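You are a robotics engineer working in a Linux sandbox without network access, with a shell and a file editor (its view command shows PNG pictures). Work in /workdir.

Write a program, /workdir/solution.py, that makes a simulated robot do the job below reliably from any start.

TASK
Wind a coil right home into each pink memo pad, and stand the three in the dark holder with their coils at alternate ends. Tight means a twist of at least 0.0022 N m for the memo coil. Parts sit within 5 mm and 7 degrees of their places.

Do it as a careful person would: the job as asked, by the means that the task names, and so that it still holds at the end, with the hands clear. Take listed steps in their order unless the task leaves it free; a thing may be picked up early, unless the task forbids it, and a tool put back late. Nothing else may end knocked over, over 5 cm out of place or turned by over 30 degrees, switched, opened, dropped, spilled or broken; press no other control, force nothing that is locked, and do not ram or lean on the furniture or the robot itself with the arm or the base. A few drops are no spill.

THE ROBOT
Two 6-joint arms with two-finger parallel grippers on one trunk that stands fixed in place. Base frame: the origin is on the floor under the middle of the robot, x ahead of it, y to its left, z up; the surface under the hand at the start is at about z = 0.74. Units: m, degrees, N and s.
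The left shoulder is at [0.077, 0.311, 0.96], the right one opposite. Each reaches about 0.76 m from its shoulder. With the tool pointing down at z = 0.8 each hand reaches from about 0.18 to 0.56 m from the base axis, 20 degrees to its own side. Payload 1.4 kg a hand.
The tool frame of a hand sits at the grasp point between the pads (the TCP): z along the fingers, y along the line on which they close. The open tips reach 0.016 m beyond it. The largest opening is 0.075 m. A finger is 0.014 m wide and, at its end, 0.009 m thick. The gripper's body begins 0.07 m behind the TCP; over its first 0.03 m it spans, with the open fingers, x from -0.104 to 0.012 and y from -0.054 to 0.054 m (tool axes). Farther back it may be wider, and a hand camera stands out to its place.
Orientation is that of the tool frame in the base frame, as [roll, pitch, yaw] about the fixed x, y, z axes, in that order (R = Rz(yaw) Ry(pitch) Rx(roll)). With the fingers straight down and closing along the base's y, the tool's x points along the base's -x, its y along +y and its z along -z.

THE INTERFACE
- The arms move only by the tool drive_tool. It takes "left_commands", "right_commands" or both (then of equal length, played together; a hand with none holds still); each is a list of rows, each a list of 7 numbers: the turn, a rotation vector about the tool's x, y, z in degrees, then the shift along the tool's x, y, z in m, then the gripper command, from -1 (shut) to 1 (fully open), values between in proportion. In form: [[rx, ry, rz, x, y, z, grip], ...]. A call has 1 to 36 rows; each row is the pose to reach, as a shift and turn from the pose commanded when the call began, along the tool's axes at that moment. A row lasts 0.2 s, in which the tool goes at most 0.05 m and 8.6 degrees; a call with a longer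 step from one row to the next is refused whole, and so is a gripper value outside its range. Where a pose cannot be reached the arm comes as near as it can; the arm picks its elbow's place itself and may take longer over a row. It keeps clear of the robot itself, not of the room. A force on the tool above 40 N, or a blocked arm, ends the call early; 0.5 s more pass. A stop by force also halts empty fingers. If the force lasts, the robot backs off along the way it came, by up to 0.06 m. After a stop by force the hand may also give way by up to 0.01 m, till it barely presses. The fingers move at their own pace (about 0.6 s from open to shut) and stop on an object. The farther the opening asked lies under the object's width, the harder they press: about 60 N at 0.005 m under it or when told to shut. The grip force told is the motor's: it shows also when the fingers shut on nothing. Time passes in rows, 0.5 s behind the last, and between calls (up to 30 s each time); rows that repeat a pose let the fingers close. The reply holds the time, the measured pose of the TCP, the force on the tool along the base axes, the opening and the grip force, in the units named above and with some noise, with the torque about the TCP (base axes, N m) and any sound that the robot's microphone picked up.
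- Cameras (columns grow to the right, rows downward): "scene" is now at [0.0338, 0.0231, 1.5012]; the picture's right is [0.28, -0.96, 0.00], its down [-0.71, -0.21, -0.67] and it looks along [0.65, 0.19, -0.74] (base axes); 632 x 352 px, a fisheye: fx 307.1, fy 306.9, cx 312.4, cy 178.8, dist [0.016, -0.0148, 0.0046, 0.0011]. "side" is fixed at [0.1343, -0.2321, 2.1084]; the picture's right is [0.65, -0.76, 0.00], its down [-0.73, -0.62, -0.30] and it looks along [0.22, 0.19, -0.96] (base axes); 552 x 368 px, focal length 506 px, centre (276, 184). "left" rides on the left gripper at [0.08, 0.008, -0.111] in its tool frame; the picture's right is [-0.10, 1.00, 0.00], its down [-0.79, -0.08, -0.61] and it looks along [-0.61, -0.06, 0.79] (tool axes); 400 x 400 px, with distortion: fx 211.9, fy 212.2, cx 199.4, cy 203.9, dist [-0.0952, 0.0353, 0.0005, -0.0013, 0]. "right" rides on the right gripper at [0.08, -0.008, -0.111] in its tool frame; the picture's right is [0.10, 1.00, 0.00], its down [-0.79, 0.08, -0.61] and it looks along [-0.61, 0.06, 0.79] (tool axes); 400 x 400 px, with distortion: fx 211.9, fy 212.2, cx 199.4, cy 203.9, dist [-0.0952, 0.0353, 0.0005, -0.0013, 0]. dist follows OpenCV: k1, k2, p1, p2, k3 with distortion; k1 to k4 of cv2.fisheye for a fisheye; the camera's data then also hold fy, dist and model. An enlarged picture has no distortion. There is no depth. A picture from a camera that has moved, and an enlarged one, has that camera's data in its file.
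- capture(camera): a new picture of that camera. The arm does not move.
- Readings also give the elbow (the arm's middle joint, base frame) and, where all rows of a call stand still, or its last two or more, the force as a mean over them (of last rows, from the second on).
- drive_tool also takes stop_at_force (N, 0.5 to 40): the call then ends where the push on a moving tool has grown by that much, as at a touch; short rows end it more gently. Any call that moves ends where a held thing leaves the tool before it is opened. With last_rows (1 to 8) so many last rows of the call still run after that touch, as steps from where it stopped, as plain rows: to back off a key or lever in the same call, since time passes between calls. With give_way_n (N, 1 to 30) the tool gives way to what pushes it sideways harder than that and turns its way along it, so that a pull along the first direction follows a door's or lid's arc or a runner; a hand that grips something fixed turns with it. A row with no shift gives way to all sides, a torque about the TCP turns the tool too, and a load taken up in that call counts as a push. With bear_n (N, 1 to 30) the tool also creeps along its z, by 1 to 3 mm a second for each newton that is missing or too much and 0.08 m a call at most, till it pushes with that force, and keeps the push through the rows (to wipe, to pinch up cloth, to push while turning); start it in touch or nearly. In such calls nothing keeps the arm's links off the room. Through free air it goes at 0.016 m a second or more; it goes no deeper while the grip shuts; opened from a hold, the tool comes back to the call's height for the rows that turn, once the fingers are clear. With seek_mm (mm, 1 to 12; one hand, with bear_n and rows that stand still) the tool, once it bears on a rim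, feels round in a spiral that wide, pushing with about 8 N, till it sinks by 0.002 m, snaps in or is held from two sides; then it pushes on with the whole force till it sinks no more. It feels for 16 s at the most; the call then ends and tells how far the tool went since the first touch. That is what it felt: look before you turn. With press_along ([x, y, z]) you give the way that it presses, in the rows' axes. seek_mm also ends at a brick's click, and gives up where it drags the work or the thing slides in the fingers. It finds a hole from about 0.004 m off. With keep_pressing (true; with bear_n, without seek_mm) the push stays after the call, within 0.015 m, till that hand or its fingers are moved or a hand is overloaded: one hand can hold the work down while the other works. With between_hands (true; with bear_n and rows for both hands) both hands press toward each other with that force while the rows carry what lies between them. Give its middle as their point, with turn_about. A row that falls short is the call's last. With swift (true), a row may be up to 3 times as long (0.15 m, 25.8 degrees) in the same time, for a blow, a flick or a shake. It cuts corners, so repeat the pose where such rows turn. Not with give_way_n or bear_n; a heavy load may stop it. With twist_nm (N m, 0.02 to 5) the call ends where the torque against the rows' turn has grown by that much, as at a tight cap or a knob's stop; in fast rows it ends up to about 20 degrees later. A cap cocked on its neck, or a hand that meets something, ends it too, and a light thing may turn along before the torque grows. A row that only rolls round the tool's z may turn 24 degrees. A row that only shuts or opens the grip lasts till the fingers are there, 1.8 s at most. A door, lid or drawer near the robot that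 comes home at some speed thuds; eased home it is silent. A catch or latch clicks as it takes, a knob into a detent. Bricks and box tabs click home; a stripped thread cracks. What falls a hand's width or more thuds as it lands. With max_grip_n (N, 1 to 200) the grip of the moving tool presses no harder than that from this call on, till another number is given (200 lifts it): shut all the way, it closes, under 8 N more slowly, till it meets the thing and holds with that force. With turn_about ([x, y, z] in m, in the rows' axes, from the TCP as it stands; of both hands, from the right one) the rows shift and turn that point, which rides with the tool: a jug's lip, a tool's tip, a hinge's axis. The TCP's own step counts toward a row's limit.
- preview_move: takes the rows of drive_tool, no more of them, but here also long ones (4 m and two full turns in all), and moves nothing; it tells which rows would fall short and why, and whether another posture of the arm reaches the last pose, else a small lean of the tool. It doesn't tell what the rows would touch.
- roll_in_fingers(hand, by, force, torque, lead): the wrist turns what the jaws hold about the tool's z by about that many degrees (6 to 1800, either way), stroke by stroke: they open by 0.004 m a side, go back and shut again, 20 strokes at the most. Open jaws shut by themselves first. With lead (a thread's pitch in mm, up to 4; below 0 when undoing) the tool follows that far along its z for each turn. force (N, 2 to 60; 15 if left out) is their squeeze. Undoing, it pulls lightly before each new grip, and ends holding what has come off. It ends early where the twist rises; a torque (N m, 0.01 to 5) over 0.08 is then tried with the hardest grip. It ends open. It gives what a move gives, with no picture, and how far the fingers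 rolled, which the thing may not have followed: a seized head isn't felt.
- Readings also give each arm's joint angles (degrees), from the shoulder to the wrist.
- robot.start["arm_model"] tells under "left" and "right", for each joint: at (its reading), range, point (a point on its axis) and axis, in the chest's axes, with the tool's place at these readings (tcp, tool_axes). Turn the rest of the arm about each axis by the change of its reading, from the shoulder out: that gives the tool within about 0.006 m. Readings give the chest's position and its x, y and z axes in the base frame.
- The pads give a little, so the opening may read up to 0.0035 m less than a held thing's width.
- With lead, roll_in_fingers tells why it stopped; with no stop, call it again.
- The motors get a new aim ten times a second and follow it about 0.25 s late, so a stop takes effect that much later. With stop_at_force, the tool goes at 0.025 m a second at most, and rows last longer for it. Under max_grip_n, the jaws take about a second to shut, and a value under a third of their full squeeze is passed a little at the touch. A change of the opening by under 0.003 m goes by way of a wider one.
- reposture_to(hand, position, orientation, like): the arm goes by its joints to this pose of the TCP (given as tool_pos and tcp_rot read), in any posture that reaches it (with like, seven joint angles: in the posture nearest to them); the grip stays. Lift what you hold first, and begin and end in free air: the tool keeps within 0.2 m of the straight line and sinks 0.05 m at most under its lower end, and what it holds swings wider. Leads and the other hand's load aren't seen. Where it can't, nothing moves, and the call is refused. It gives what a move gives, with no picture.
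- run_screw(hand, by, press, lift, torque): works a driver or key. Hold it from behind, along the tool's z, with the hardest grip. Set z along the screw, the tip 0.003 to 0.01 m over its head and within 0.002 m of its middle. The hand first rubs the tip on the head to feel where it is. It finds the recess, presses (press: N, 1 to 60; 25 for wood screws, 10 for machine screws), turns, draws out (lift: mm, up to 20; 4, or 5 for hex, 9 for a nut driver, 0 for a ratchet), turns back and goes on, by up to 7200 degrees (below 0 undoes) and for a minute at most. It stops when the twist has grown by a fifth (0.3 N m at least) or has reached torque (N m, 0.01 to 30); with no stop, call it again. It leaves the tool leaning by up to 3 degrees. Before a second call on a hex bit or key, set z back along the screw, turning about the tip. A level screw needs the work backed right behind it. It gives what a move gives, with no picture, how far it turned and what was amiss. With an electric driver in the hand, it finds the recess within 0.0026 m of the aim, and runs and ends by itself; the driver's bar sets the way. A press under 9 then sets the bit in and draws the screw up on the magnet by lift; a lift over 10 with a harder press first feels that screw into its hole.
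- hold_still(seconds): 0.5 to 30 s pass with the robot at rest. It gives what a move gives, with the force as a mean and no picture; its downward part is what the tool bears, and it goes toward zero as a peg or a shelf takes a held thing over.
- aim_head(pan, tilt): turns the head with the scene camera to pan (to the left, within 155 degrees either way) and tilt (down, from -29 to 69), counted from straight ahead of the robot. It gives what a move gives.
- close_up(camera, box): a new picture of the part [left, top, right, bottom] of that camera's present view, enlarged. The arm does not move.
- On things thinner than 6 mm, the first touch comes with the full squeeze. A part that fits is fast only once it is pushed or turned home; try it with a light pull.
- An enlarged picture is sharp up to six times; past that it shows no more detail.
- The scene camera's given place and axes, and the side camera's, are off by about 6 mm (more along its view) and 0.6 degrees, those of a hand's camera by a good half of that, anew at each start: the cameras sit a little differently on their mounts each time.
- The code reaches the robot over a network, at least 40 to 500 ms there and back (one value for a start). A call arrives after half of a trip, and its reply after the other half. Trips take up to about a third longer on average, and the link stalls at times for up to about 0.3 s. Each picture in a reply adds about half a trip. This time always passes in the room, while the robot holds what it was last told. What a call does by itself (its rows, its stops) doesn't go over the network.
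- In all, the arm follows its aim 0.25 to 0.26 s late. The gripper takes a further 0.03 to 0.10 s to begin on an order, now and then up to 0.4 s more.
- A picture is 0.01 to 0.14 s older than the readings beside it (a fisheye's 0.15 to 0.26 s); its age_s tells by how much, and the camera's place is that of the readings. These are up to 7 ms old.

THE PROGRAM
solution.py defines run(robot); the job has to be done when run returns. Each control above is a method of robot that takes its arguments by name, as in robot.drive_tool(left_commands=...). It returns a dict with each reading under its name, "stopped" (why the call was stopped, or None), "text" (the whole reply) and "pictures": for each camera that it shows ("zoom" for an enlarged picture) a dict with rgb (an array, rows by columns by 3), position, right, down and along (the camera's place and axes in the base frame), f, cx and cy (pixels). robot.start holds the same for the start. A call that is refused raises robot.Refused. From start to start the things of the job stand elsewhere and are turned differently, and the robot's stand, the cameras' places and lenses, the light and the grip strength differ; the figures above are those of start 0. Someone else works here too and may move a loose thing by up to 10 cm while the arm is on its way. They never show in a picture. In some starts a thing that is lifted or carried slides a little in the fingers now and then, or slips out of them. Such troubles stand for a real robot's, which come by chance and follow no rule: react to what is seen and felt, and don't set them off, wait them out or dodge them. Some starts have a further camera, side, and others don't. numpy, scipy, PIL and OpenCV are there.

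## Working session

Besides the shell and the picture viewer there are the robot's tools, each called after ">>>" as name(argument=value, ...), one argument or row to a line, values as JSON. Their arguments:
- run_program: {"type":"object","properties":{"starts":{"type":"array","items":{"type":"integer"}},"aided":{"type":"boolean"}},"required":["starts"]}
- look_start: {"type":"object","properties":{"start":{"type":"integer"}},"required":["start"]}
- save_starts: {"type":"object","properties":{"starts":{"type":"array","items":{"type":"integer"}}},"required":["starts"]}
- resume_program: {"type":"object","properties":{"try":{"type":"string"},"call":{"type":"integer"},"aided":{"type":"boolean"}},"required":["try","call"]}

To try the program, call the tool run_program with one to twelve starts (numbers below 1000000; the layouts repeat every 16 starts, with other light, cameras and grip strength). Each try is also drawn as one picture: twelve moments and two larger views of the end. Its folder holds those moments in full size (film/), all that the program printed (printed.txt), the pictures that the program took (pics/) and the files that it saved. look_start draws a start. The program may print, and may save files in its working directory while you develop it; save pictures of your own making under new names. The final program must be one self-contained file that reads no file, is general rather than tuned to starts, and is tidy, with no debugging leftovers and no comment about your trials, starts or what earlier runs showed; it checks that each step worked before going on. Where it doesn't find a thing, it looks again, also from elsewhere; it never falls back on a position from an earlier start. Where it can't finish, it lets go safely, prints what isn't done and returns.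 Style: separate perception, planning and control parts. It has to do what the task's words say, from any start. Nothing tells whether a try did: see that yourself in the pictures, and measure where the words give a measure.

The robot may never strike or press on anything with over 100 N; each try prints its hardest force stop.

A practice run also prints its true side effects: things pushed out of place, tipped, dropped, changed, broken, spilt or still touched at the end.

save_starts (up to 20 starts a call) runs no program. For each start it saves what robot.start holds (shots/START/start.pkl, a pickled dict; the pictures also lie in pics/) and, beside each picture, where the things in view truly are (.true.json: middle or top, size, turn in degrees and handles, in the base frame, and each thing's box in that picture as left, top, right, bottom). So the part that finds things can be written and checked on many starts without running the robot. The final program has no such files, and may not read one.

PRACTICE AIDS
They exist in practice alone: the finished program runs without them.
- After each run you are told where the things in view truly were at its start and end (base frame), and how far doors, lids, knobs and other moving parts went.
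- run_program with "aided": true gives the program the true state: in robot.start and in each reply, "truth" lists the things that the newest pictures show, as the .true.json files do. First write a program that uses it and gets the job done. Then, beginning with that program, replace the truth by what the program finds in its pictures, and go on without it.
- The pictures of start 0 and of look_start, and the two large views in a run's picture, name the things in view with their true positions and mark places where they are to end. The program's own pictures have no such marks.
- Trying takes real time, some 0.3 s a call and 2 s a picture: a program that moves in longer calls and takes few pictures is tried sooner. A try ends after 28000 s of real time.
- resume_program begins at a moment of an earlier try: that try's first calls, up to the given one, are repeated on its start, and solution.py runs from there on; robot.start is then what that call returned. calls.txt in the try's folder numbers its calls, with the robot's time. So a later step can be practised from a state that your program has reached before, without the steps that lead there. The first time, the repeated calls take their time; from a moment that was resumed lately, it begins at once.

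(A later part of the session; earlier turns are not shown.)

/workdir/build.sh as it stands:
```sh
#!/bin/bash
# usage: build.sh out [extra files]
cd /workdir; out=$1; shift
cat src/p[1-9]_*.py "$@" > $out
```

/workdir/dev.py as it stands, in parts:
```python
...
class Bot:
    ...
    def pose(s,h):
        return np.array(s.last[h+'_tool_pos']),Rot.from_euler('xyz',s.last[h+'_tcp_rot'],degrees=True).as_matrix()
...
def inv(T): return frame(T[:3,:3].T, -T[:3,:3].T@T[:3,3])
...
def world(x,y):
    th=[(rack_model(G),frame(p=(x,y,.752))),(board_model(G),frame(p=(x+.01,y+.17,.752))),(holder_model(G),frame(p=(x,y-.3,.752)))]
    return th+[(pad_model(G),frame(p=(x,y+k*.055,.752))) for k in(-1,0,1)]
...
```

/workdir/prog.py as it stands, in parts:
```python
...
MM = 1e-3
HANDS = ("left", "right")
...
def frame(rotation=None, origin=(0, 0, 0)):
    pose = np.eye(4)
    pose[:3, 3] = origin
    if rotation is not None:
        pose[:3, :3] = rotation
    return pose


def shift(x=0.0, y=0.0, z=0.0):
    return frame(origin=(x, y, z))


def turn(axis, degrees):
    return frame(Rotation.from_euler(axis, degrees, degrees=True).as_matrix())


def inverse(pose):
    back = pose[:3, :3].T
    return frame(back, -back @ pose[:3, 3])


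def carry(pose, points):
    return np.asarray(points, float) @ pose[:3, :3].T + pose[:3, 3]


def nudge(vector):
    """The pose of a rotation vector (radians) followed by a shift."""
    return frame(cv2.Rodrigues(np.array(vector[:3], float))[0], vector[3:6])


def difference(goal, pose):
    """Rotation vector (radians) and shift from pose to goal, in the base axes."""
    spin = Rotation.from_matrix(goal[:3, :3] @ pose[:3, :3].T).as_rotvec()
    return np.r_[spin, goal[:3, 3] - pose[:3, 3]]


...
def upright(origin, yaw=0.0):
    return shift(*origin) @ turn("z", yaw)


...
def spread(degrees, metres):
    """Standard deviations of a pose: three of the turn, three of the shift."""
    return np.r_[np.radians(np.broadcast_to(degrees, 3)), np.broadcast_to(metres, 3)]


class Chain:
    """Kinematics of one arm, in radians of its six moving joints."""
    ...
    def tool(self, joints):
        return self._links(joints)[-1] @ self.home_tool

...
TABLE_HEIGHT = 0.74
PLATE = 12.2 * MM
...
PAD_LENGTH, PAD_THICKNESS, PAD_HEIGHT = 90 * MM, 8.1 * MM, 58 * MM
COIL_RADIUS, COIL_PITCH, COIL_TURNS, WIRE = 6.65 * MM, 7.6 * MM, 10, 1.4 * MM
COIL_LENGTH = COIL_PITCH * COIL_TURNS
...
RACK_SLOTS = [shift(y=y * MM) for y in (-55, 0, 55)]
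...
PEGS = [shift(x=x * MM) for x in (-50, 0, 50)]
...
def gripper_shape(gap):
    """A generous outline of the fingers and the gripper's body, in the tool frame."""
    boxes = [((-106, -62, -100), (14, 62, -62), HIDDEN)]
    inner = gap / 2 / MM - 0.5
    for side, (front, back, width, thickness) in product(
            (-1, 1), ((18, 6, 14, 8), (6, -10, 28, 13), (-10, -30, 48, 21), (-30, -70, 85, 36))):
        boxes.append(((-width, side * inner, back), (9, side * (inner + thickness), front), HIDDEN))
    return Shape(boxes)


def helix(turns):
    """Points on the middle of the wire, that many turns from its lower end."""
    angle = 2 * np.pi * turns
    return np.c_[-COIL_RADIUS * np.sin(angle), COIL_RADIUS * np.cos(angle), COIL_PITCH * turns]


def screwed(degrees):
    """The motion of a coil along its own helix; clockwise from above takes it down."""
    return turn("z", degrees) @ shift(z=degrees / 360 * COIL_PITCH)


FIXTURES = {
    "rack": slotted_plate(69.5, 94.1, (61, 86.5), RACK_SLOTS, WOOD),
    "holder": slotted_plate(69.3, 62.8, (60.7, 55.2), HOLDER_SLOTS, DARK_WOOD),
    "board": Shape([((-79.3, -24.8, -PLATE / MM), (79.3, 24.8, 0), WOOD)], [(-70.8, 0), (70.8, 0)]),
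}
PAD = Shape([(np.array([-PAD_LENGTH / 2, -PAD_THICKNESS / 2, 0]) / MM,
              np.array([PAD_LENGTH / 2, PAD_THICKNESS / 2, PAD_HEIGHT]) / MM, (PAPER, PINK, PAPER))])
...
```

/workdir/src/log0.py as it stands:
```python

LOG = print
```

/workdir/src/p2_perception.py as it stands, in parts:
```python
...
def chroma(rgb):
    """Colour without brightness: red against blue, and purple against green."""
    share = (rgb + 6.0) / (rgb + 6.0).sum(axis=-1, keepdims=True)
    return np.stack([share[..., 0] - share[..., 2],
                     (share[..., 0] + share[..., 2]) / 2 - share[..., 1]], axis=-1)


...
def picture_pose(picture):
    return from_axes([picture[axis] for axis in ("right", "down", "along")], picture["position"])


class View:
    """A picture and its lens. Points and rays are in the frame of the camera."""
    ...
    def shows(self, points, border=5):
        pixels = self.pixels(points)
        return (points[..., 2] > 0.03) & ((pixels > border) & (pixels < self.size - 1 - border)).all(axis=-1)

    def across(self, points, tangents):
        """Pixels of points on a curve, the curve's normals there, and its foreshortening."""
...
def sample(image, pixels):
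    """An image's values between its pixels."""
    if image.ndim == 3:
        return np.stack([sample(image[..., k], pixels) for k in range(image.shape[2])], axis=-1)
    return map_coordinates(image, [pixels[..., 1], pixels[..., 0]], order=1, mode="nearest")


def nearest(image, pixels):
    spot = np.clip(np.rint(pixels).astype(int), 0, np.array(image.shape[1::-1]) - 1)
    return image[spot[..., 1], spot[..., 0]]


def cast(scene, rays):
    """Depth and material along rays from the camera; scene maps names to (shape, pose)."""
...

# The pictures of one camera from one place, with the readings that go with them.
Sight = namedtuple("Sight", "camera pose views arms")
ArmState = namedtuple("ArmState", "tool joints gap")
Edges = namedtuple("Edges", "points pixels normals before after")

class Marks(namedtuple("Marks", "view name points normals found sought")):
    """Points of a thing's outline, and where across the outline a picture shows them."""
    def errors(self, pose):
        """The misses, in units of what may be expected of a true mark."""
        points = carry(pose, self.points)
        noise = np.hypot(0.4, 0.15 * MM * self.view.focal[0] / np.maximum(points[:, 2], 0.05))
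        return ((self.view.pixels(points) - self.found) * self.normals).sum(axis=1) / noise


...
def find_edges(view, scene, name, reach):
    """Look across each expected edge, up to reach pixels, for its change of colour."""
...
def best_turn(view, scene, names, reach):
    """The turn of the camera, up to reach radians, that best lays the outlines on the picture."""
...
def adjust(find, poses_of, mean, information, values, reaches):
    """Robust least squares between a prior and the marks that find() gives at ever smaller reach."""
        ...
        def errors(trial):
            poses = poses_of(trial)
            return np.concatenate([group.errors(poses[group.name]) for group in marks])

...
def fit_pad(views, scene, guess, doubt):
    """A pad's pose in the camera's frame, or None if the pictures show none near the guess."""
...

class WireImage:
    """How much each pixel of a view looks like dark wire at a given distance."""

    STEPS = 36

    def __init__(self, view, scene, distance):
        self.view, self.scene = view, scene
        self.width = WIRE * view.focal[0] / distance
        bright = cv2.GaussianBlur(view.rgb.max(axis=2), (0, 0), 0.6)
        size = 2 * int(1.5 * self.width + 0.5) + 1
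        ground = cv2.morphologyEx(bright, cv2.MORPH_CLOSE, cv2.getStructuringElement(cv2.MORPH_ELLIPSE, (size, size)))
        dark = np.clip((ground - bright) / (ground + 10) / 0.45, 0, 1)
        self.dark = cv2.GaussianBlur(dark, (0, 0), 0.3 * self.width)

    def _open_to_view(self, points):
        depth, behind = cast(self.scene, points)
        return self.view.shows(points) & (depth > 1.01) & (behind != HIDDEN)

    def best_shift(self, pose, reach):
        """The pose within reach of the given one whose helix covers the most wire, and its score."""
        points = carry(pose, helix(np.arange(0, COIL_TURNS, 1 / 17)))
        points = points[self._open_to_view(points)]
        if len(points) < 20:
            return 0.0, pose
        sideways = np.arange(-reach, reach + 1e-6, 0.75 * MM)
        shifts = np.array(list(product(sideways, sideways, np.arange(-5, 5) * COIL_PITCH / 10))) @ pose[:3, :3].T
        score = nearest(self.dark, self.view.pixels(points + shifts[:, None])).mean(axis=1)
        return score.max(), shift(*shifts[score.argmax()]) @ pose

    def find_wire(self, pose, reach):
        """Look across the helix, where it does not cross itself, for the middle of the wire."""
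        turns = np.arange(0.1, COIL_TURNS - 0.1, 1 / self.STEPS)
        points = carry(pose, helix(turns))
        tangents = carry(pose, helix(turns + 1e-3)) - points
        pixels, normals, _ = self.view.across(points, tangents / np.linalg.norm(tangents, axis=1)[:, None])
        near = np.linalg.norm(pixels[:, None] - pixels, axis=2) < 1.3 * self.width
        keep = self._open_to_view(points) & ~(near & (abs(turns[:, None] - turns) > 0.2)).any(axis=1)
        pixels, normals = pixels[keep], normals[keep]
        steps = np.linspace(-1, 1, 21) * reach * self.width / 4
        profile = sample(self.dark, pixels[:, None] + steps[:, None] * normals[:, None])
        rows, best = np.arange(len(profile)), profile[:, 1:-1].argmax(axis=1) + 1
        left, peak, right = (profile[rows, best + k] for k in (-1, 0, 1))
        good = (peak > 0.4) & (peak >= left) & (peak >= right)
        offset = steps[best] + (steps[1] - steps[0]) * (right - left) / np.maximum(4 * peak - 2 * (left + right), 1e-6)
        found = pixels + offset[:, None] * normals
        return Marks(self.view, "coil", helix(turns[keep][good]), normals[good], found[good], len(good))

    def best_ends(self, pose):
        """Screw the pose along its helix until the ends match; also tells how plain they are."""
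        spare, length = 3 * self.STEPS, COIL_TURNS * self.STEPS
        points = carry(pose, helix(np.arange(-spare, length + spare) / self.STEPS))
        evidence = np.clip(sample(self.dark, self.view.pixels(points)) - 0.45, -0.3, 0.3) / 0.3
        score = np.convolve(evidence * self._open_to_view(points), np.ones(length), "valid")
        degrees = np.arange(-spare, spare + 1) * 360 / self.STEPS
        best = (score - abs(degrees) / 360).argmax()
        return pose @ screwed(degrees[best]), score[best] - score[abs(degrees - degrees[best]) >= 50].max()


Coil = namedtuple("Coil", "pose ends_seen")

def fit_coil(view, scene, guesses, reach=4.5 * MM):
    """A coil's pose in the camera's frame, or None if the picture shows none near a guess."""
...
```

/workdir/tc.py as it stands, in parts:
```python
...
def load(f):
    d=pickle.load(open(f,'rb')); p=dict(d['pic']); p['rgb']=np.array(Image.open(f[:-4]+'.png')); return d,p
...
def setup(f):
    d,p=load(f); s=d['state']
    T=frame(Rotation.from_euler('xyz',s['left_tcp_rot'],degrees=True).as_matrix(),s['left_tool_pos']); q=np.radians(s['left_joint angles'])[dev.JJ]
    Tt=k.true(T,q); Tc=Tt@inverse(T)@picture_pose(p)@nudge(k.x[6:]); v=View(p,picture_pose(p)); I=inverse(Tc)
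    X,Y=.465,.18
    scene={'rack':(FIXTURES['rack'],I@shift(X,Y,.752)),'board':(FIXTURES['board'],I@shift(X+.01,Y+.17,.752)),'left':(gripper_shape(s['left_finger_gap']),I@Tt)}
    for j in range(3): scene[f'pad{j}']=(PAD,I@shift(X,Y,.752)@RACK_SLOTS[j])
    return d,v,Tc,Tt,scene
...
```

View /tmp/m1.png

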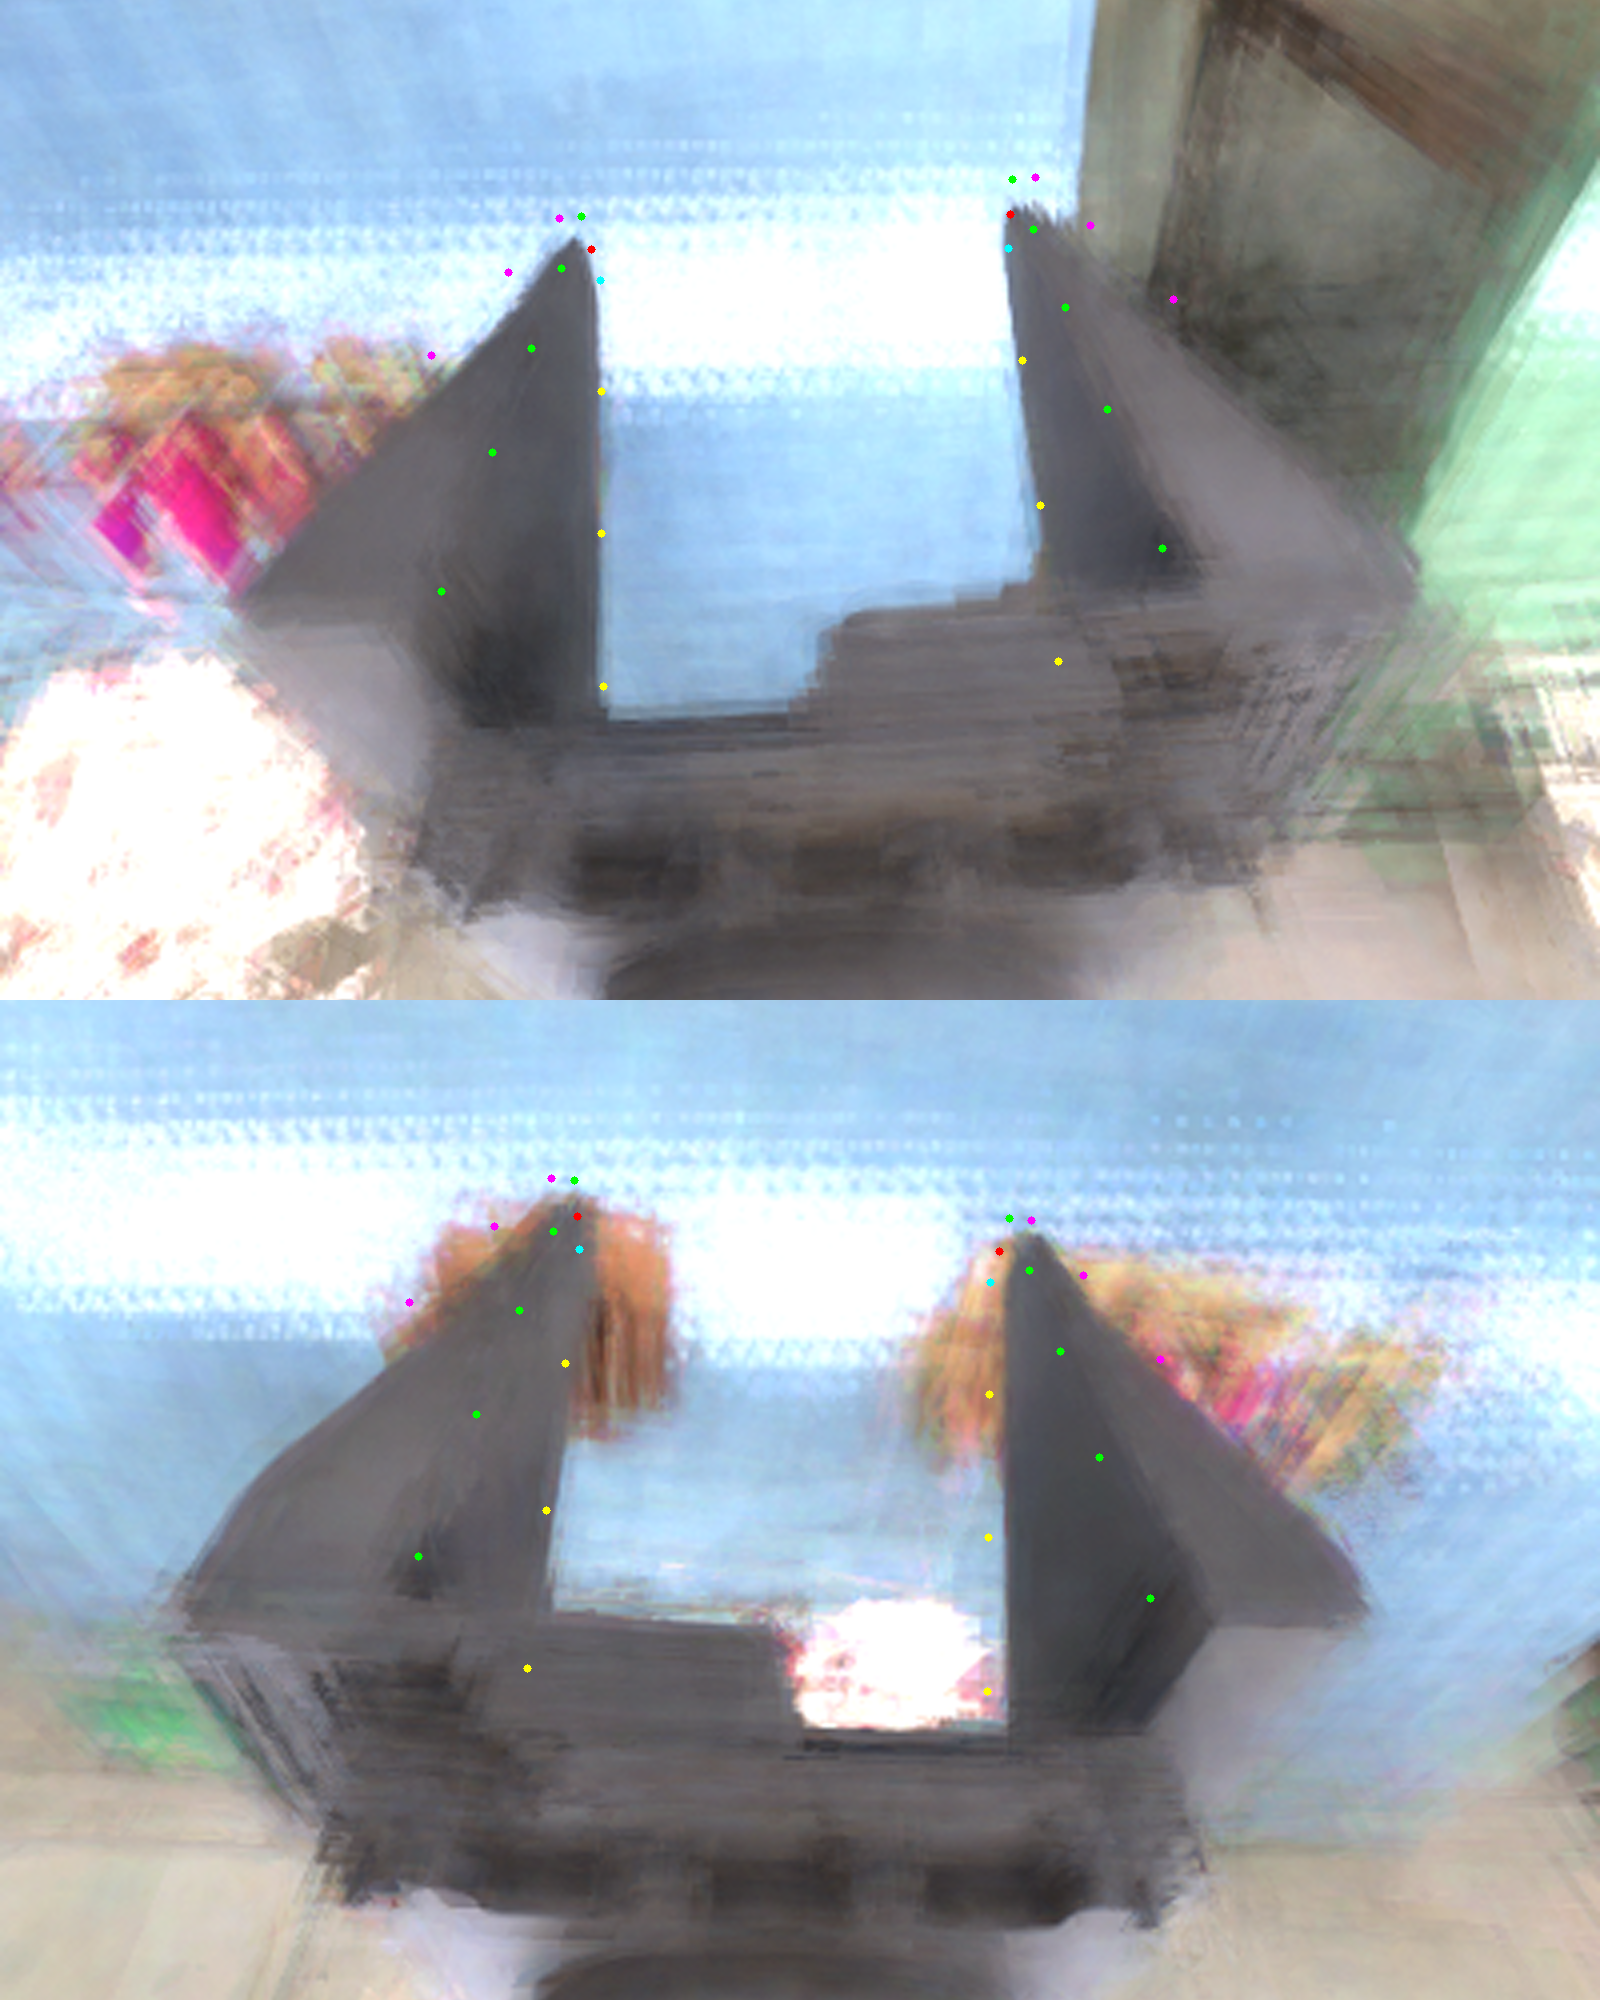

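```bash
cd /workdir && python3 - <<'EOF'
import re
s=open('src/p1_geometry.py').read()
s=s.replace('''    """A generous outline of the fingers and the gripper's body, in the tool frame."""''','''    """A rough outline of the fingers and the gripper's body, in the tool frame."""''')
s=s.replace("inner = gap / 2 / MM - 0.5","inner = gap / 2 / MM")
s=s.replace('''((18, 6, 14, 8), (6, -10, 28, 13), (-10, -30, 48, 21), (-30, -70, 85, 36))''','''((16, 6, 12, 5), (6, -10, 28, 10), (-10, -30, 44, 18), (-30, -70, 75, 32))''')
s=s.replace("(9, side * (inner + thickness), front)","(7, side * (inner + thickness), front)")
open('src/p1_geometry.py','w').write(s)
s=open('src/p2_perception.py').read()
a=s.index('class WireImage'); b=s.index('Coil = namedtuple')
s=s[:a]+'''class WireImage:
    """How much each pixel of a view looks like dark wire at a given distance."""

    STEPS = 36

    def __init__(self, view, scene, distance):
        self.view, self.scene = view, scene
        self.width = WIRE * view.focal[0] / distance
        size = 2 * int(1.5 * self.width + 0.5) + 1
        self.bright = cv2.GaussianBlur(view.rgb.max(axis=2), (0, 0), 0.6)
        self.ground = cv2.morphologyEx(self.bright, cv2.MORPH_CLOSE,
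                                       cv2.getStructuringElement(cv2.MORPH_ELLIPSE, (size, size)))
        dark = np.clip((self.ground - self.bright) / (self.ground + 10) / 0.45, 0, 1)
        self.dark = cv2.GaussianBlur(dark, (0, 0), 0.3 * self.width)

    def _unhidden(self, points):
        return self.view.shows(points) & (cast(self.scene, points)[0] > 0.995)

    def _plain(self, points):
        """Where wire would show: unhidden, and before something lighter than itself."""
        pixels, unhidden = self.view.pixels(points), self._unhidden(points)
        if not unhidden.any():
            return unhidden
        wire = np.percentile(nearest(self.bright, pixels[unhidden]), 35)
        return unhidden & (nearest(self.ground, pixels) > 1.5 * wire + 15)

    def _crossings(self, pixels, turns):
        close = np.linalg.norm(pixels[:, None] - pixels, axis=2) < 1.1 * self.width
        return close & (abs(turns[:, None] - turns) > 0.25)

    def best_shift(self, pose, reach):
        """The pose within reach of the given one whose helix covers the most wire, and its score."""
        points = carry(pose, helix(np.arange(0, COIL_TURNS, 1 / 17)))
        points = points[self._unhidden(points)]
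        if len(points) < 20:
            return 0.0, pose
        sideways = np.arange(-reach, reach + 1e-6, 0.75 * MM)
        shifts = np.array(list(product(sideways, sideways, np.arange(-5, 5) * COIL_PITCH / 10))) @ pose[:3, :3].T
        score = nearest(self.dark, self.view.pixels(points + shifts[:, None])).mean(axis=1)
        return score.max(), shift(*shifts[score.argmax()]) @ pose

    def find_wire(self, pose, reach):
        """Look across the helix, where it does not cross itself, for the middle of the wire."""
        turns = np.arange(0.1, COIL_TURNS - 0.1, 1 / self.STEPS)
        points = carry(pose, helix(turns))
        tangents = carry(pose, helix(turns + 1e-3)) - points
        pixels, normals, _ = self.view.across(points, tangents / np.linalg.norm(tangents, axis=1)[:, None])
        keep = self._plain(points) & ~self._crossings(pixels, turns).any(axis=1)
        pixels, normals = pixels[keep], normals[keep]
        steps = np.linspace(-1, 1, 21) * reach * self.width / 4
        profile = sample(self.dark, pixels[:, None] + steps[:, None] * normals[:, None])
        rows, best = np.arange(len(profile)), profile[:, 1:-1].argmax(axis=1) + 1
        left, peak, right = (profile[rows, best + k] for k in (-1, 0, 1))
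        good = (peak > 0.4) & (peak >= left) & (peak >= right)
        offset = steps[best] + (steps[1] - steps[0]) * (right - left) / np.maximum(4 * peak - 2 * (left + right), 1e-6)
        found = pixels + offset[:, None] * normals
        return Marks(self.view, "coil", helix(turns[keep][good]), normals[good], found[good], len(good))

    def best_ends(self, pose):
        """Screw the pose along its helix until the ends match; also tells how plainly they do."""
        spare, length = 3 * self.STEPS, COIL_TURNS * self.STEPS
        turns = np.arange(-spare, length + spare) / self.STEPS
        points = carry(pose, helix(turns))
        pixels, outward = self.view.pixels(points), abs(turns - COIL_TURNS / 2)
        covered = (self._crossings(pixels, turns) & (outward < outward[:, None])).any(axis=1)
        evidence = np.clip((sample(self.dark, pixels) - 0.4) / 0.25, -1, 1) * (self._plain(points) & ~covered)
        score = np.convolve(evidence, np.ones(length), "valid")
        degrees = np.arange(-spare, spare + 1) * 360 / self.STEPS
        best = (score - abs(degrees) / 360).argmax()
        return pose @ screwed(degrees[best]), score[best] - score[abs(degrees - degrees[best]) >= 50].max()


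'''+s[b:]
open('src/p2_perception.py','w').write(s)
EOF
./build.sh prog.py src/log0.py; python3 tc.py | paste - - ; cat > tr.py <<'EOF'
from tc import *
from scipy.optimize import least_squares
prog.LOG=lambda *a:None
for f in ['runs/007_start10/g%d.pkl'%i for i in range(4)]+sorted(glob.glob('runs/008_start10/*h.pkl')):
    d,v,Tc,Tt,scene=setup(f)
    c=min([t for t in d['truth'] if 'coil' in t['name']],key=lambda t:np.linalg.norm(np.array(t['centre'])-Tt[:3,3]))
    G=upright(np.array(c['centre'])-[0,0,.038],c['yaw']+90)
    P=fit_coil(v,scene,[inverse(Tc)@G]).pose
    im=WireImage(v,scene,(P@shift(z=.038))[2,3]); m=im.find_wire(P,2)
    def res(x): return m._replace(points=m.points*[1+x[6],1+x[6],1]).errors(P@nudge(x[:6]))
    r=least_squares(lambda x:np.r_[res(x),x[2]*100],np.zeros(7),loss='cauchy',x_scale=.01,f_scale=.3)
    print(f,COIL_RADIUS*(1+r.x[6])*1e3,np.std(r.fun))
EOF
python3 tr.py
```

```text
   coil 135 167 1.4	runs/007_start10/g0.pkl d [ 1.78  0.13 -1.65] yaw 60 tilt 0.5 0 [0.752, 0.828] 0.22s
   coil 112 143 3.0	runs/007_start10/g1.pkl d [ 2.16  0.61 -2.29] yaw 20 tilt 0.3 0 [0.753, 0.829] 0.14s
   coil 121 145 5.7	runs/007_start10/g2.pkl d [ 2.3   0.62 -2.09] yaw -0 tilt 0.3 0 [0.824, 0.901] 0.14s
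   coil 144 146 -0.1	runs/007_start10/g3.pkl d [ 2.75 -0.64 -1.99] yaw -0 tilt 0.1 0 [0.821, 0.897] 0.14s
   coil 140 143 0.1	runs/008_start10/d0h.pkl d [ 3.02  0.25 -2.5 ] yaw -0 tilt 0.3 0 [0.813, 0.889] 0.14s
   coil 129 130 0.6	runs/008_start10/d1h.pkl d [ 1.94  0.54 -6.62] yaw 140 tilt 0.4 0 [0.811, 0.887] 0.14s
   coil 120 127 2.1	runs/008_start10/d2h.pkl d [ 2.36  0.19 -7.36] yaw 130 tilt 0.4 1 [0.807, 0.884] 0.14s
   coil 125 127 2.1	runs/008_start10/d3h.pkl d [ 2.49  0.31 -6.83] yaw 130 tilt 0.1 0 [0.807, 0.884] 0.14s
   coil 126 132 1.0	runs/008_start10/t0h.pkl d [ 2.19 -1.51 -3.34] yaw 10 tilt 0.9 1 [0.807, 0.883] 0.14s
   coil 134 134 1.0	runs/008_start10/t1h.pkl d [ 0.35 -1.43 -2.69] yaw 20 tilt 0.8 1 [0.806, 0.882] 0.14s
   coil 137 137 -0.0	runs/008_start10/t2h.pkl d [-1.79 -0.35 -5.29] yaw -120 tilt 0.6 1 [0.805, 0.881] 0.15s
   coil 126 129 2.0	runs/010_start10/t0h.pkl d [-1.55 -0.18 -1.96] yaw -0 tilt 0.4 0 [0.784, 0.86] 0.14s
   coil 108 108 0.0	runs/010_start10/t1h.pkl d [-2.4  -0.94 -1.38] yaw 40 tilt 0.2 0 [0.779, 0.855] 0.14s
   coil 107 109 2.2	runs/010_start10/t2h.pkl d [-2.46 -1.06 -1.89] yaw 20 tilt 0.2 0 [0.775, 0.851] 0.13s
   coil 104 105 -0.0	runs/010_start10/t3h.pkl d [-1.45  0.19 -2.49] yaw -0 tilt 0.4 0 [0.772, 0.848] 0.14s
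   coil 98 99 0.0	runs/010_start10/t4h.pkl d [-2.13 -0.88 -1.92] yaw -0 tilt 0.2 0 [0.767, 0.843] 0.13s
   coil 93 94 4.0	runs/010_start10/t5h.pkl d [-2.23 -0.1  -1.74] yaw 0 tilt 0.4 0 [0.762, 0.838] 0.13s
   coil 96 100 5.0	runs/010_start10/t6h.pkl d [-2.25 -0.42 -2.26] yaw 10 tilt 0.4 0 [0.758, 0.834] 0.13s
   coil 111 120 4.6	runs/010_start10/t7_0h.pkl d [ 1.77  1.64 -2.14] yaw -0 tilt 0.2 0 [0.756, 0.832] 0.14s
   coil 92 100 3.6	runs/010_start10/t7_1h.pkl d [ 0.76 -0.52 -3.43] yaw -30 tilt 0.6 1 [0.754, 0.831] 0.14s
   coil 80 84 0.0	runs/010_start10/t7_2h.pkl d [-1.79 -1.57 -2.65] yaw -20 tilt 0.3 0 [0.754, 0.83] 0.13s
   coil 121 123 5.0	runs/010_start10/t8_0h.pkl d [ 1.19  0.67 -1.66] yaw 10 tilt 0.2 0 [0.754, 0.83] 0.14s
   coil 98 103 5.0	runs/010_start10/t8_1h.pkl d [ 0.6  -1.34 -2.7 ] yaw -20 tilt 0.1 0 [0.754, 0.83] 0.13s
   coil 87 88 1.1	runs/010_start10/t8_2h.pkl d [-2.35 -1.47 -2.67] yaw -30 tilt 1.7 2 [0.754, 0.831] 0.14s
   coil 122 125 5.0	runs/010_start10/t9_0h.pkl d [ 1.32  0.49 -1.45] yaw 10 tilt 0.4 0 [0.754, 0.83] 0.14s
   coil 95 97 3.4	runs/010_start10/t9_1h.pkl d [ 0.63 -1.28 -1.98] yaw -20 tilt 0.2 1 [0.754, 0.83] 0.14s
   coil 91 95 1.0	runs/010_start10/t9_2h.pkl d [-1.86 -0.08 -2.85] yaw -30 tilt 1.6 2 [0.754, 0.831] 0.14s
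runs/007_start10/g0.pkl 6.531206750665169 1.0981678065359286
runs/007_start10/g1.pkl 6.5232755304757815 1.097494188817831
runs/007_start10/g2.pkl 6.6066082969635875 1.1668969919810637
runs/007_start10/g3.pkl 6.573722692556797 0.6870528559992988
runs/008_start10/d0h.pkl 6.556728373918376 0.6526953965038441
runs/008_start10/d1h.pkl 6.557359063595392 0.5320830107380532
runs/008_start10/d2h.pkl 6.549839657500504 0.7128705869060795
runs/008_start10/d3h.pkl 6.564316419454763 0.6838157029291285
runs/008_start10/t0h.pkl 6.526298955335816 0.6874928411310621
runs/008_start10/t1h.pkl 6.55278655588278 0.5079480148519401
runs/008_start10/t2h.pkl 6.584715026072076 0.4769734714338578
```

```bash
cd /workdir && python3 - <<'EOF'
s=open('src/p1_geometry.py').read()
s=s.replace("COIL_RADIUS, COIL_PITCH, COIL_TURNS, WIRE = 6.65 * MM, 7.6 * MM, 10, 1.4 * MM","COIL_RADIUS, COIL_PITCH, COIL_TURNS, WIRE = 6.47 * MM, 7.5 * MM, 10, 1.4 * MM")
open('src/p1_geometry.py','w').write(s)
s=open('src/p2_perception.py').read()
s=s.replace("best = (score - abs(degrees) / 360).argmax()","best = (score - abs(degrees) / 90).argmax()")
s=s.replace('''# The pictures of one camera from one place, with the readings that go with them.
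Sight = namedtuple("Sight", "camera pose views arms")
ArmState = namedtuple("ArmState", "tool joints gap")
''','')
open('src/p2_perception.py','w').write(s)
EOF
cat > src/p3_world.py <<'EOF'


# ---------------------------------------------------------------------------
# Perception: the bench
# ---------------------------------------------------------------------------

CELL = 4 * MM
PLAN_X, PLAN_Y = np.arange(0.1, 0.9, CELL), np.arange(-0.7, 0.7, CELL)


def plan_view(view, camera, height):
    """The picture as seen from above on a level plane, and the cells that it covers."""
    grid = np.stack(np.broadcast_arrays(PLAN_X[:, None], PLAN_Y, height), axis=-1)
    points = carry(inverse(camera), grid)
    return sample(view.rgb, view.pixels(points)), view.shows(points, 1)


def find_plates(view, camera):
    """Rough places of the three wooden plates on the cloth, by name; those not seen are left out."""
    rgb, covered = plan_view(view, camera, TABLE_HEIGHT + PLATE)
    tone = chroma(rgb)
    warm = np.where(covered, tone[..., 0] > 0.06, 0.5).astype(np.float32)
    pink = (covered & (tone[..., 1] > 0.12)).astype(np.float32)
    offsets = np.stack(np.meshgrid(*[np.arange(-40, 41) * CELL] * 2, [0.0], indexing="ij"), axis=-1)[:, :, 0]
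    found = {}
    for name, shape in FIXTURES.items():
        best = 0.6
        for yaw in range(-44, 45, 4):
            outside = (abs(carry(turn("z", -yaw), offsets)) - shape.high[0])[..., :2].max(axis=-1)
            plate, ring = outside < 0, (outside > 8 * MM) & (outside < 30 * MM)
            score = cv2.filter2D(warm, -1, plate / plate.sum() - ring / ring.sum())
            pads = np.minimum(cv2.filter2D(pink, -1, plate / plate.sum()) / 0.03, 1)
            score -= 0.3 * (1 - pads if name == "rack" else pads)
            row, column = np.unravel_index(score.argmax(), score.shape)
            if score[row, column] > best:
                best, found[name] = score[row, column], (PLAN_X[row], PLAN_Y[column], np.radians(yaw))
        LOG("   plate", name, best, found.get(name))
    return found


ArmState = namedtuple("ArmState", "tool joints gap")
Sight = namedtuple("Sight", "camera pose views")


def read_arm(reply, hand):
    rotation = Rotation.from_euler("xyz", reply[f"{hand}_tcp_rot"], degrees=True).as_matrix()
    return ArmState(frame(rotation, reply[f"{hand}_tool_pos"]),
                    np.radians(reply[f"{hand}_joint angles"])[Chain.JOINTS], reply[f"{hand}_finger_gap"])


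class World:
    """Where everything is.

    One Kalman filter holds the places of the fixtures together with how far the joints and
    cameras are off their readings. Each loose thing is held relative to what bears it.
    """

    DOUBTS = {
        "left joints": spread(2.0, np.radians(2.0)), "right joints": spread(2.0, np.radians(2.0)),
        "left": spread(0.3, 2.5 * MM), "right": spread(0.3, 2.5 * MM), "scene": spread(0.5, 4 * MM),
        "play": np.radians([0.15, 0.1, 0.1, 0.1, 0.15, 0.2]), "table": np.array([4 * MM]),
        **{name: np.array([12 * MM, 12 * MM, np.radians(3)]) for name in FIXTURES},
    }

    def __init__(self, start):
        self.chains = {hand: Chain(start, hand) for hand in HANDS}
        self.note(start)
        self.mounts = {hand: inverse(self.arms[hand].tool) @ picture_pose(start["pictures"][hand])
                       for hand in HANDS}
        ends = np.cumsum([len(doubt) for doubt in self.DOUBTS.values()])
        self.part = {name: slice(end - len(doubt), end) for (name, doubt), end in zip(self.DOUBTS.items(), ends)}
        self.values = np.zeros(ends[-1])
        self.covariance = np.diag(np.concatenate(list(self.DOUBTS.values())) ** 2)
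        self.things = {}
        self.playing = None

    def note(self, reply):
        self.arms = {hand: read_arm(reply, hand) for hand in HANDS}

    def _reset(self, name, values=0.0):
        part = self.part[name]
        self.values[part] = values
        self.covariance[part, :] = self.covariance[:, part] = 0.0
        self.covariance[part, part] = np.diag(self.DOUBTS[name] ** 2)

    def set_out(self, plates):
        """Begin with the plates as roughly found, the pads in the rack and the coils on their pegs."""
        for name, place in plates.items():
            self._reset(name, place)
        for number, (slot, peg) in enumerate(zip(RACK_SLOTS, PEGS), 1):
            self.things[f"pad {number}"] = ("rack", slot)
            self.things[f"coil {number}"] = ("board", peg)

    def joint_errors(self, hand, values=None):
        values = self.values if values is None else values
        return values[self.part[f"{hand} joints"]] + values[self.part["play"]] * (hand == self.playing)

    def pose(self, name, values=None):
        values = self.values if values is None else values
        if name in self.things:
            bearer, relative = self.things[name]
            return self.pose(bearer, values) @ relative
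        if name in HANDS:
            chain, arm = self.chains[name], self.arms[name]
            return (chain.tool(arm.joints + self.joint_errors(name, values))
                    @ inverse(chain.tool(arm.joints)) @ arm.tool)
        table = shift(z=TABLE_HEIGHT + values[self.part["table"]][0])
        if name == "table":
            return table
        x, y, yaw = values[self.part[name]]
        return table @ nudge((0, 0, yaw, x, y, PLATE))

    def bearer(self, name):
        return self.things[name][0]

    def put(self, name, bearer, pose=None):
        pose = self.pose(name) if pose is None else pose
        self.things[name] = (bearer, inverse(self.pose(bearer)) @ pose)

    def camera(self, sight, values=None):
        values = self.values if values is None else values
        seat = self.pose(sight.camera, values) @ self.mounts[sight.camera] if sight.camera in HANDS else sight.pose
        return seat @ nudge(values[self.part[sight.camera]])

    def scene(self, sight, values=None, without=None):
        """The solid things, posed in the frame of the sight's camera."""
        shapes = {**FIXTURES, **{hand: gripper_shape(self.arms[hand].gap) for hand in HANDS},
                  **{name: PAD for name in self.things if name.startswith("pad")}}
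        back = inverse(self.camera(sight, values))
        return {name: (shape, back @ self.pose(name, values)) for name, shape in shapes.items() if name != without}

    def _gain(self, measure, noise):
        """Kalman gain and slope for a small vector that depends on the state."""
        now = measure(self.values)
        slope = np.stack([(measure(self.values + 1e-6 * unit) - now) / 1e-6
                          for unit in np.eye(len(self.values))], axis=1)
        expected = slope @ self.covariance @ slope.T + noise ** 2 * np.eye(len(now))
        return self.covariance @ slope.T @ np.linalg.inv(expected), slope

    def begin_sight(self, camera, pose):
        """A new picture: the joints' play is unknown again, and their sag may have changed."""
        self._reset("play")
        self.playing = camera
        if camera in HANDS:
            self.arms[camera] = self.arms[camera]._replace(tool=pose @ inverse(self.mounts[camera]))
            part = self.part[f"{camera} joints"]
            self.covariance[part, part] += np.eye(6) * np.radians(0.03) ** 2

    def observe(self, sight, search=0.0):
        """Learn from the outlines of the fixtures. With search, the camera may be so many radians off."""
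        values = self.values
        if search:
            goal = self.camera(sight) @ best_turn(sight.views[0], self.scene(sight), FIXTURES, search)
            gain, _ = self._gain(lambda trial: difference(self.camera(sight, trial), goal), 1e-4)
            values = values - gain @ difference(self.camera(sight), goal)

        def find(trial, reach):
            scene = self.scene(sight, trial)
            return [find_edges(view, scene, name, reach)
                    for view in (sight.views[:1] if reach > 3 else sight.views) for name in FIXTURES]

        def poses_of(trial):
            back = inverse(self.camera(sight, trial))
            return {name: back @ self.pose(name, trial) for name in FIXTURES}

        fit = adjust(find, poses_of, self.values, np.linalg.inv(self.covariance), values,
                     (10, 7, 5, 3, 2) if search else (5, 3, 2))
        LOG("   observe", sight.camera, fit.agreeing, fit.sought, STEP(self.camera(sight, fit.values), self.camera(sight)))
        if fit.agreeing < max(25, 0.45 * fit.sought):
            return False
        self.values, self.covariance = fit.values, np.linalg.inv(fit.information)
        return True

    def centre_on(self, hand, point):
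        """Learn from a point that is known to lie midway between the shut fingers."""
        part = self.part[hand]
        seen = inverse(self.pose(hand) @ self.mounts[hand] @ nudge(self.values[part]))
        held = {name: seen @ self.pose(name) for name in self.things if self.bearer(name) == hand}

        def aside(values):
            return carry(self.mounts[hand] @ nudge(values[part]) @ seen, point)[1:2]

        LOG("   centre_on", hand, aside(self.values) * 1e3)
        gain, slope = self._gain(aside, 0.3 * MM)
        self.values = self.values - gain @ aside(self.values)
        self.covariance = self.covariance - gain @ slope @ self.covariance
        for name, pose in held.items():
            self.things[name] = (hand, self.mounts[hand] @ nudge(self.values[part]) @ pose)


class Eyes:
    """Takes pictures and brings the world up to date with them."""

    def __init__(self, robot, world):
        self.robot, self.world = robot, world

    def capture(self, camera, points=None):
        """A whole picture and, given points, an enlarged one around them."""
        picture = self.robot.capture(camera=camera)["pictures"][camera]
        pose = picture_pose(picture)
        self.world.begin_sight(camera, pose)
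        sight = Sight(camera, pose, [View(picture, pose)])
        if points is not None:
            self.enlarge(sight, points)
        return sight

    def enlarge(self, sight, points):
        whole = sight.views[0]
        pixels = whole.pixels(carry(inverse(self.world.camera(sight)), points))
        half = np.clip(np.ptp(pixels, axis=0).max() / 2 + 3, 20, whole.size.min() / 2 - 1)
        middle = np.clip((pixels.min(axis=0) + pixels.max(axis=0)) / 2, half, whole.size - half)
        box = [int(value) for value in np.r_[middle - half, middle + half]]
        sight.views.append(View(self.robot.close_up(camera=sight.camera, box=box)["pictures"]["zoom"], sight.pose))

    def look(self, camera, points=None):
        sight = self.capture(camera, points)
        self.world.observe(sight)
        return sight

    def survey(self):
        """Find the three fixtures with the head's camera."""
        sight = self.capture("scene")
        plates = find_plates(sight.views[0], sight.pose)
        if len(plates) < len(FIXTURES):
            return False
        self.world.set_out(plates)
        for name in FIXTURES:
            self.enlarge(sight, self.around(name, 15 * MM))
        return self.world.observe(sight, search=0.02)

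    def around(self, name, margin=5 * MM):
        """The corners of a box round a thing."""
        if name.startswith("coil"):
            low, high = np.array([-COIL_RADIUS, -COIL_RADIUS, 0]), np.array([COIL_RADIUS, COIL_RADIUS, COIL_LENGTH])
        else:
            shape = FIXTURES.get(name, PAD)
            low, high = shape.low[0], shape.high[0]
        return carry(self.world.pose(name), list(product(*zip(low - margin, high + margin))))

    def see_pad(self, sight, name, doubt):
        """Measure a pad near where it is thought to be; doubt is in the pad's own axes."""
        camera = self.world.camera(sight)
        pose = fit_pad(sight.views, self.world.scene(sight, without=name),
                       inverse(camera) @ self.world.pose(name), doubt)
        if pose is not None:
            LOG("   see", name, STEP(camera @ pose, self.world.pose(name)))
            self.world.put(name, self.world.bearer(name), camera @ pose)
        return pose is not None

    def see_coil(self, sight, name, guesses=None):
        """Measure a coil near where it is thought to be."""
        camera = self.world.camera(sight)
        guesses = [inverse(camera) @ pose for pose in guesses or [self.world.pose(name)]]
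        coil = fit_coil(sight.views[-1], self.world.scene(sight), guesses)
        if coil is not None:
            LOG("   see", name, STEP(camera @ coil.pose, self.world.pose(name)))
            self.world.put(name, self.world.bearer(name), camera @ coil.pose)
        return coil
EOF
cat > src/log0.py <<'EOF'

np.set_printoptions(precision=2, suppress=True, linewidth=200)
LOG = print
def STEP(a, b):
    d = difference(a, b)
    return "deg %s mm %s" % (np.degrees(d[:3]), d[3:] * 1e3)
EOF
./build.sh prog.py src/log0.py; cat > ts.py <<'EOF'
import pickle,time
from prog import *
for s in range(16):
    st=pickle.load(open(f'shots/{s}/start.pkl','rb')); p=st['pictures']['scene']; t=time.time()
    print(s); find_plates(View(p,picture_pose(p)),picture_pose(p))
print(time.time()-t)
EOF
python3 ts.py 2>&1 | sed 's/np.float[0-9]*//g' | cut -c1-110 | head -70
```

```text
0
   plate rack 0.6 None
   plate holder 0.72880334 ((0.5080000000000003), (0.05200000000000071), (-0.06981317007977318))
   plate board 0.9250493 ((0.5160000000000003), (0.19200000000000084), (0.0))
1
   plate rack 0.7492401 ((0.5040000000000003), (0.02800000000000069), (0.0))
   plate holder 0.7300391 ((0.5040000000000003), (0.00400000000000067), (0.06981317007977318))
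   plate board 0.92110455 ((0.5120000000000003), (0.19200000000000084), (0.0))
2
   plate rack 0.9188483 ((0.5240000000000004), (0.08000000000000074), (0.0))
   plate holder 0.66538954 ((0.7360000000000005), (0.6920000000000013), (0.6981317007977318))
   plate board 0.9585799 ((0.5360000000000004), (0.2520000000000009), (0.0))
3
   plate rack 0.7276617 ((0.5040000000000003), (0.1400000000000008), (0.0))
   plate holder 0.7204101 ((0.1), (-0.5599999999999998), (-0.06981317007977318))
   plate board 0.99408287 ((0.5120000000000003), (0.30800000000000094), (0.0))
4
   plate rack 0.85957444 ((0.5040000000000003), (0.09200000000000075), (0.0))
   plate holder 0.66238433 ((0.27600000000000013), (0.6720000000000013), (0.13962634015954636))
   plate board 0.9230769 ((0.5080000000000003), (0.2560000000000009), (0.0))
5
   plate rack 0.6 None
   plate holder 0.6545962 ((0.5160000000000003), (0.06000000000000072), (-0.06981317007977318))
   plate board 0.95334685 ((0.5280000000000004), (0.2520000000000009), (0.06981317007977318))
6
   plate rack 0.6452887 ((0.5040000000000003), (0.08400000000000074), (0.0))
   plate holder 0.7245194 ((0.5040000000000003), (0.06000000000000072), (0.06981317007977318))
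   plate board 0.97633135 ((0.5120000000000003), (0.2520000000000009), (0.0))
7
   plate rack 0.7799414 ((0.5200000000000004), (0.09200000000000075), (0.0))
   plate holder 0.6 None
   plate board 0.9934027 ((0.5320000000000004), (0.2600000000000009), (0.0))
8
   plate rack 0.89331305 ((0.5080000000000003), (0.07600000000000073), (0.0))
   plate holder 0.66000843 ((0.2680000000000001), (0.6640000000000013), (-0.06981317007977318))
   plate board 0.9842209 ((0.5200000000000004), (0.2480000000000009), (0.0))
9
   plate rack 0.6440729 ((0.5200000000000004), (0.08400000000000074), (0.0))
   plate holder 0.7042802 ((0.5160000000000003), (0.06000000000000072), (0.06981317007977318))
   plate board 0.9428008 ((0.5280000000000004), (0.2560000000000009), (0.0))
10
   plate rack 0.9042564 ((0.4680000000000003), (0.18400000000000083), (0.0))
   plate holder 0.6 None
   plate board 0.974359 ((0.4800000000000003), (0.356000000000001), (0.0))
11
   plate rack 0.7276662 ((0.5040000000000003), (0.08800000000000074), (0.0))
   plate holder 0.7354178 ((0.28000000000000014), (0.6760000000000013), (-0.06981317007977318))
   plate board 0.99408287 ((0.5160000000000003), (0.2560000000000009), (0.0))
12
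   plate rack 0.6027355 ((0.5200000000000004), (0.020000000000000684), (0.0))
   plate holder 0.7220576 ((0.5200000000000004), (-0.007999999999999341), (0.06981317007977318))
   plate board 0.92110455 ((0.5280000000000004), (0.18800000000000083), (0.0))
13
   plate rack 0.90122354 ((0.4720000000000003), (0.18000000000000083), (0.0))
   plate holder 0.6 None
   plate board 0.9802761 ((0.4840000000000003), (0.348000000000001), (0.0))
14
   plate rack 0.7762918 ((0.5080000000000003), (0.12400000000000078), (0.0))
   plate holder 0.6 None
   plate board 0.8722109 ((0.5200000000000004), (0.2920000000000009), (0.06981317007977318))
15
   plate rack 0.8930113 ((0.4560000000000003), (0.17200000000000082), (0.0))
   plate holder 0.6 None
   plate board 0.99408287 ((0.4680000000000003), (0.34000000000000097), (0.0))
2.1068344116210938
```

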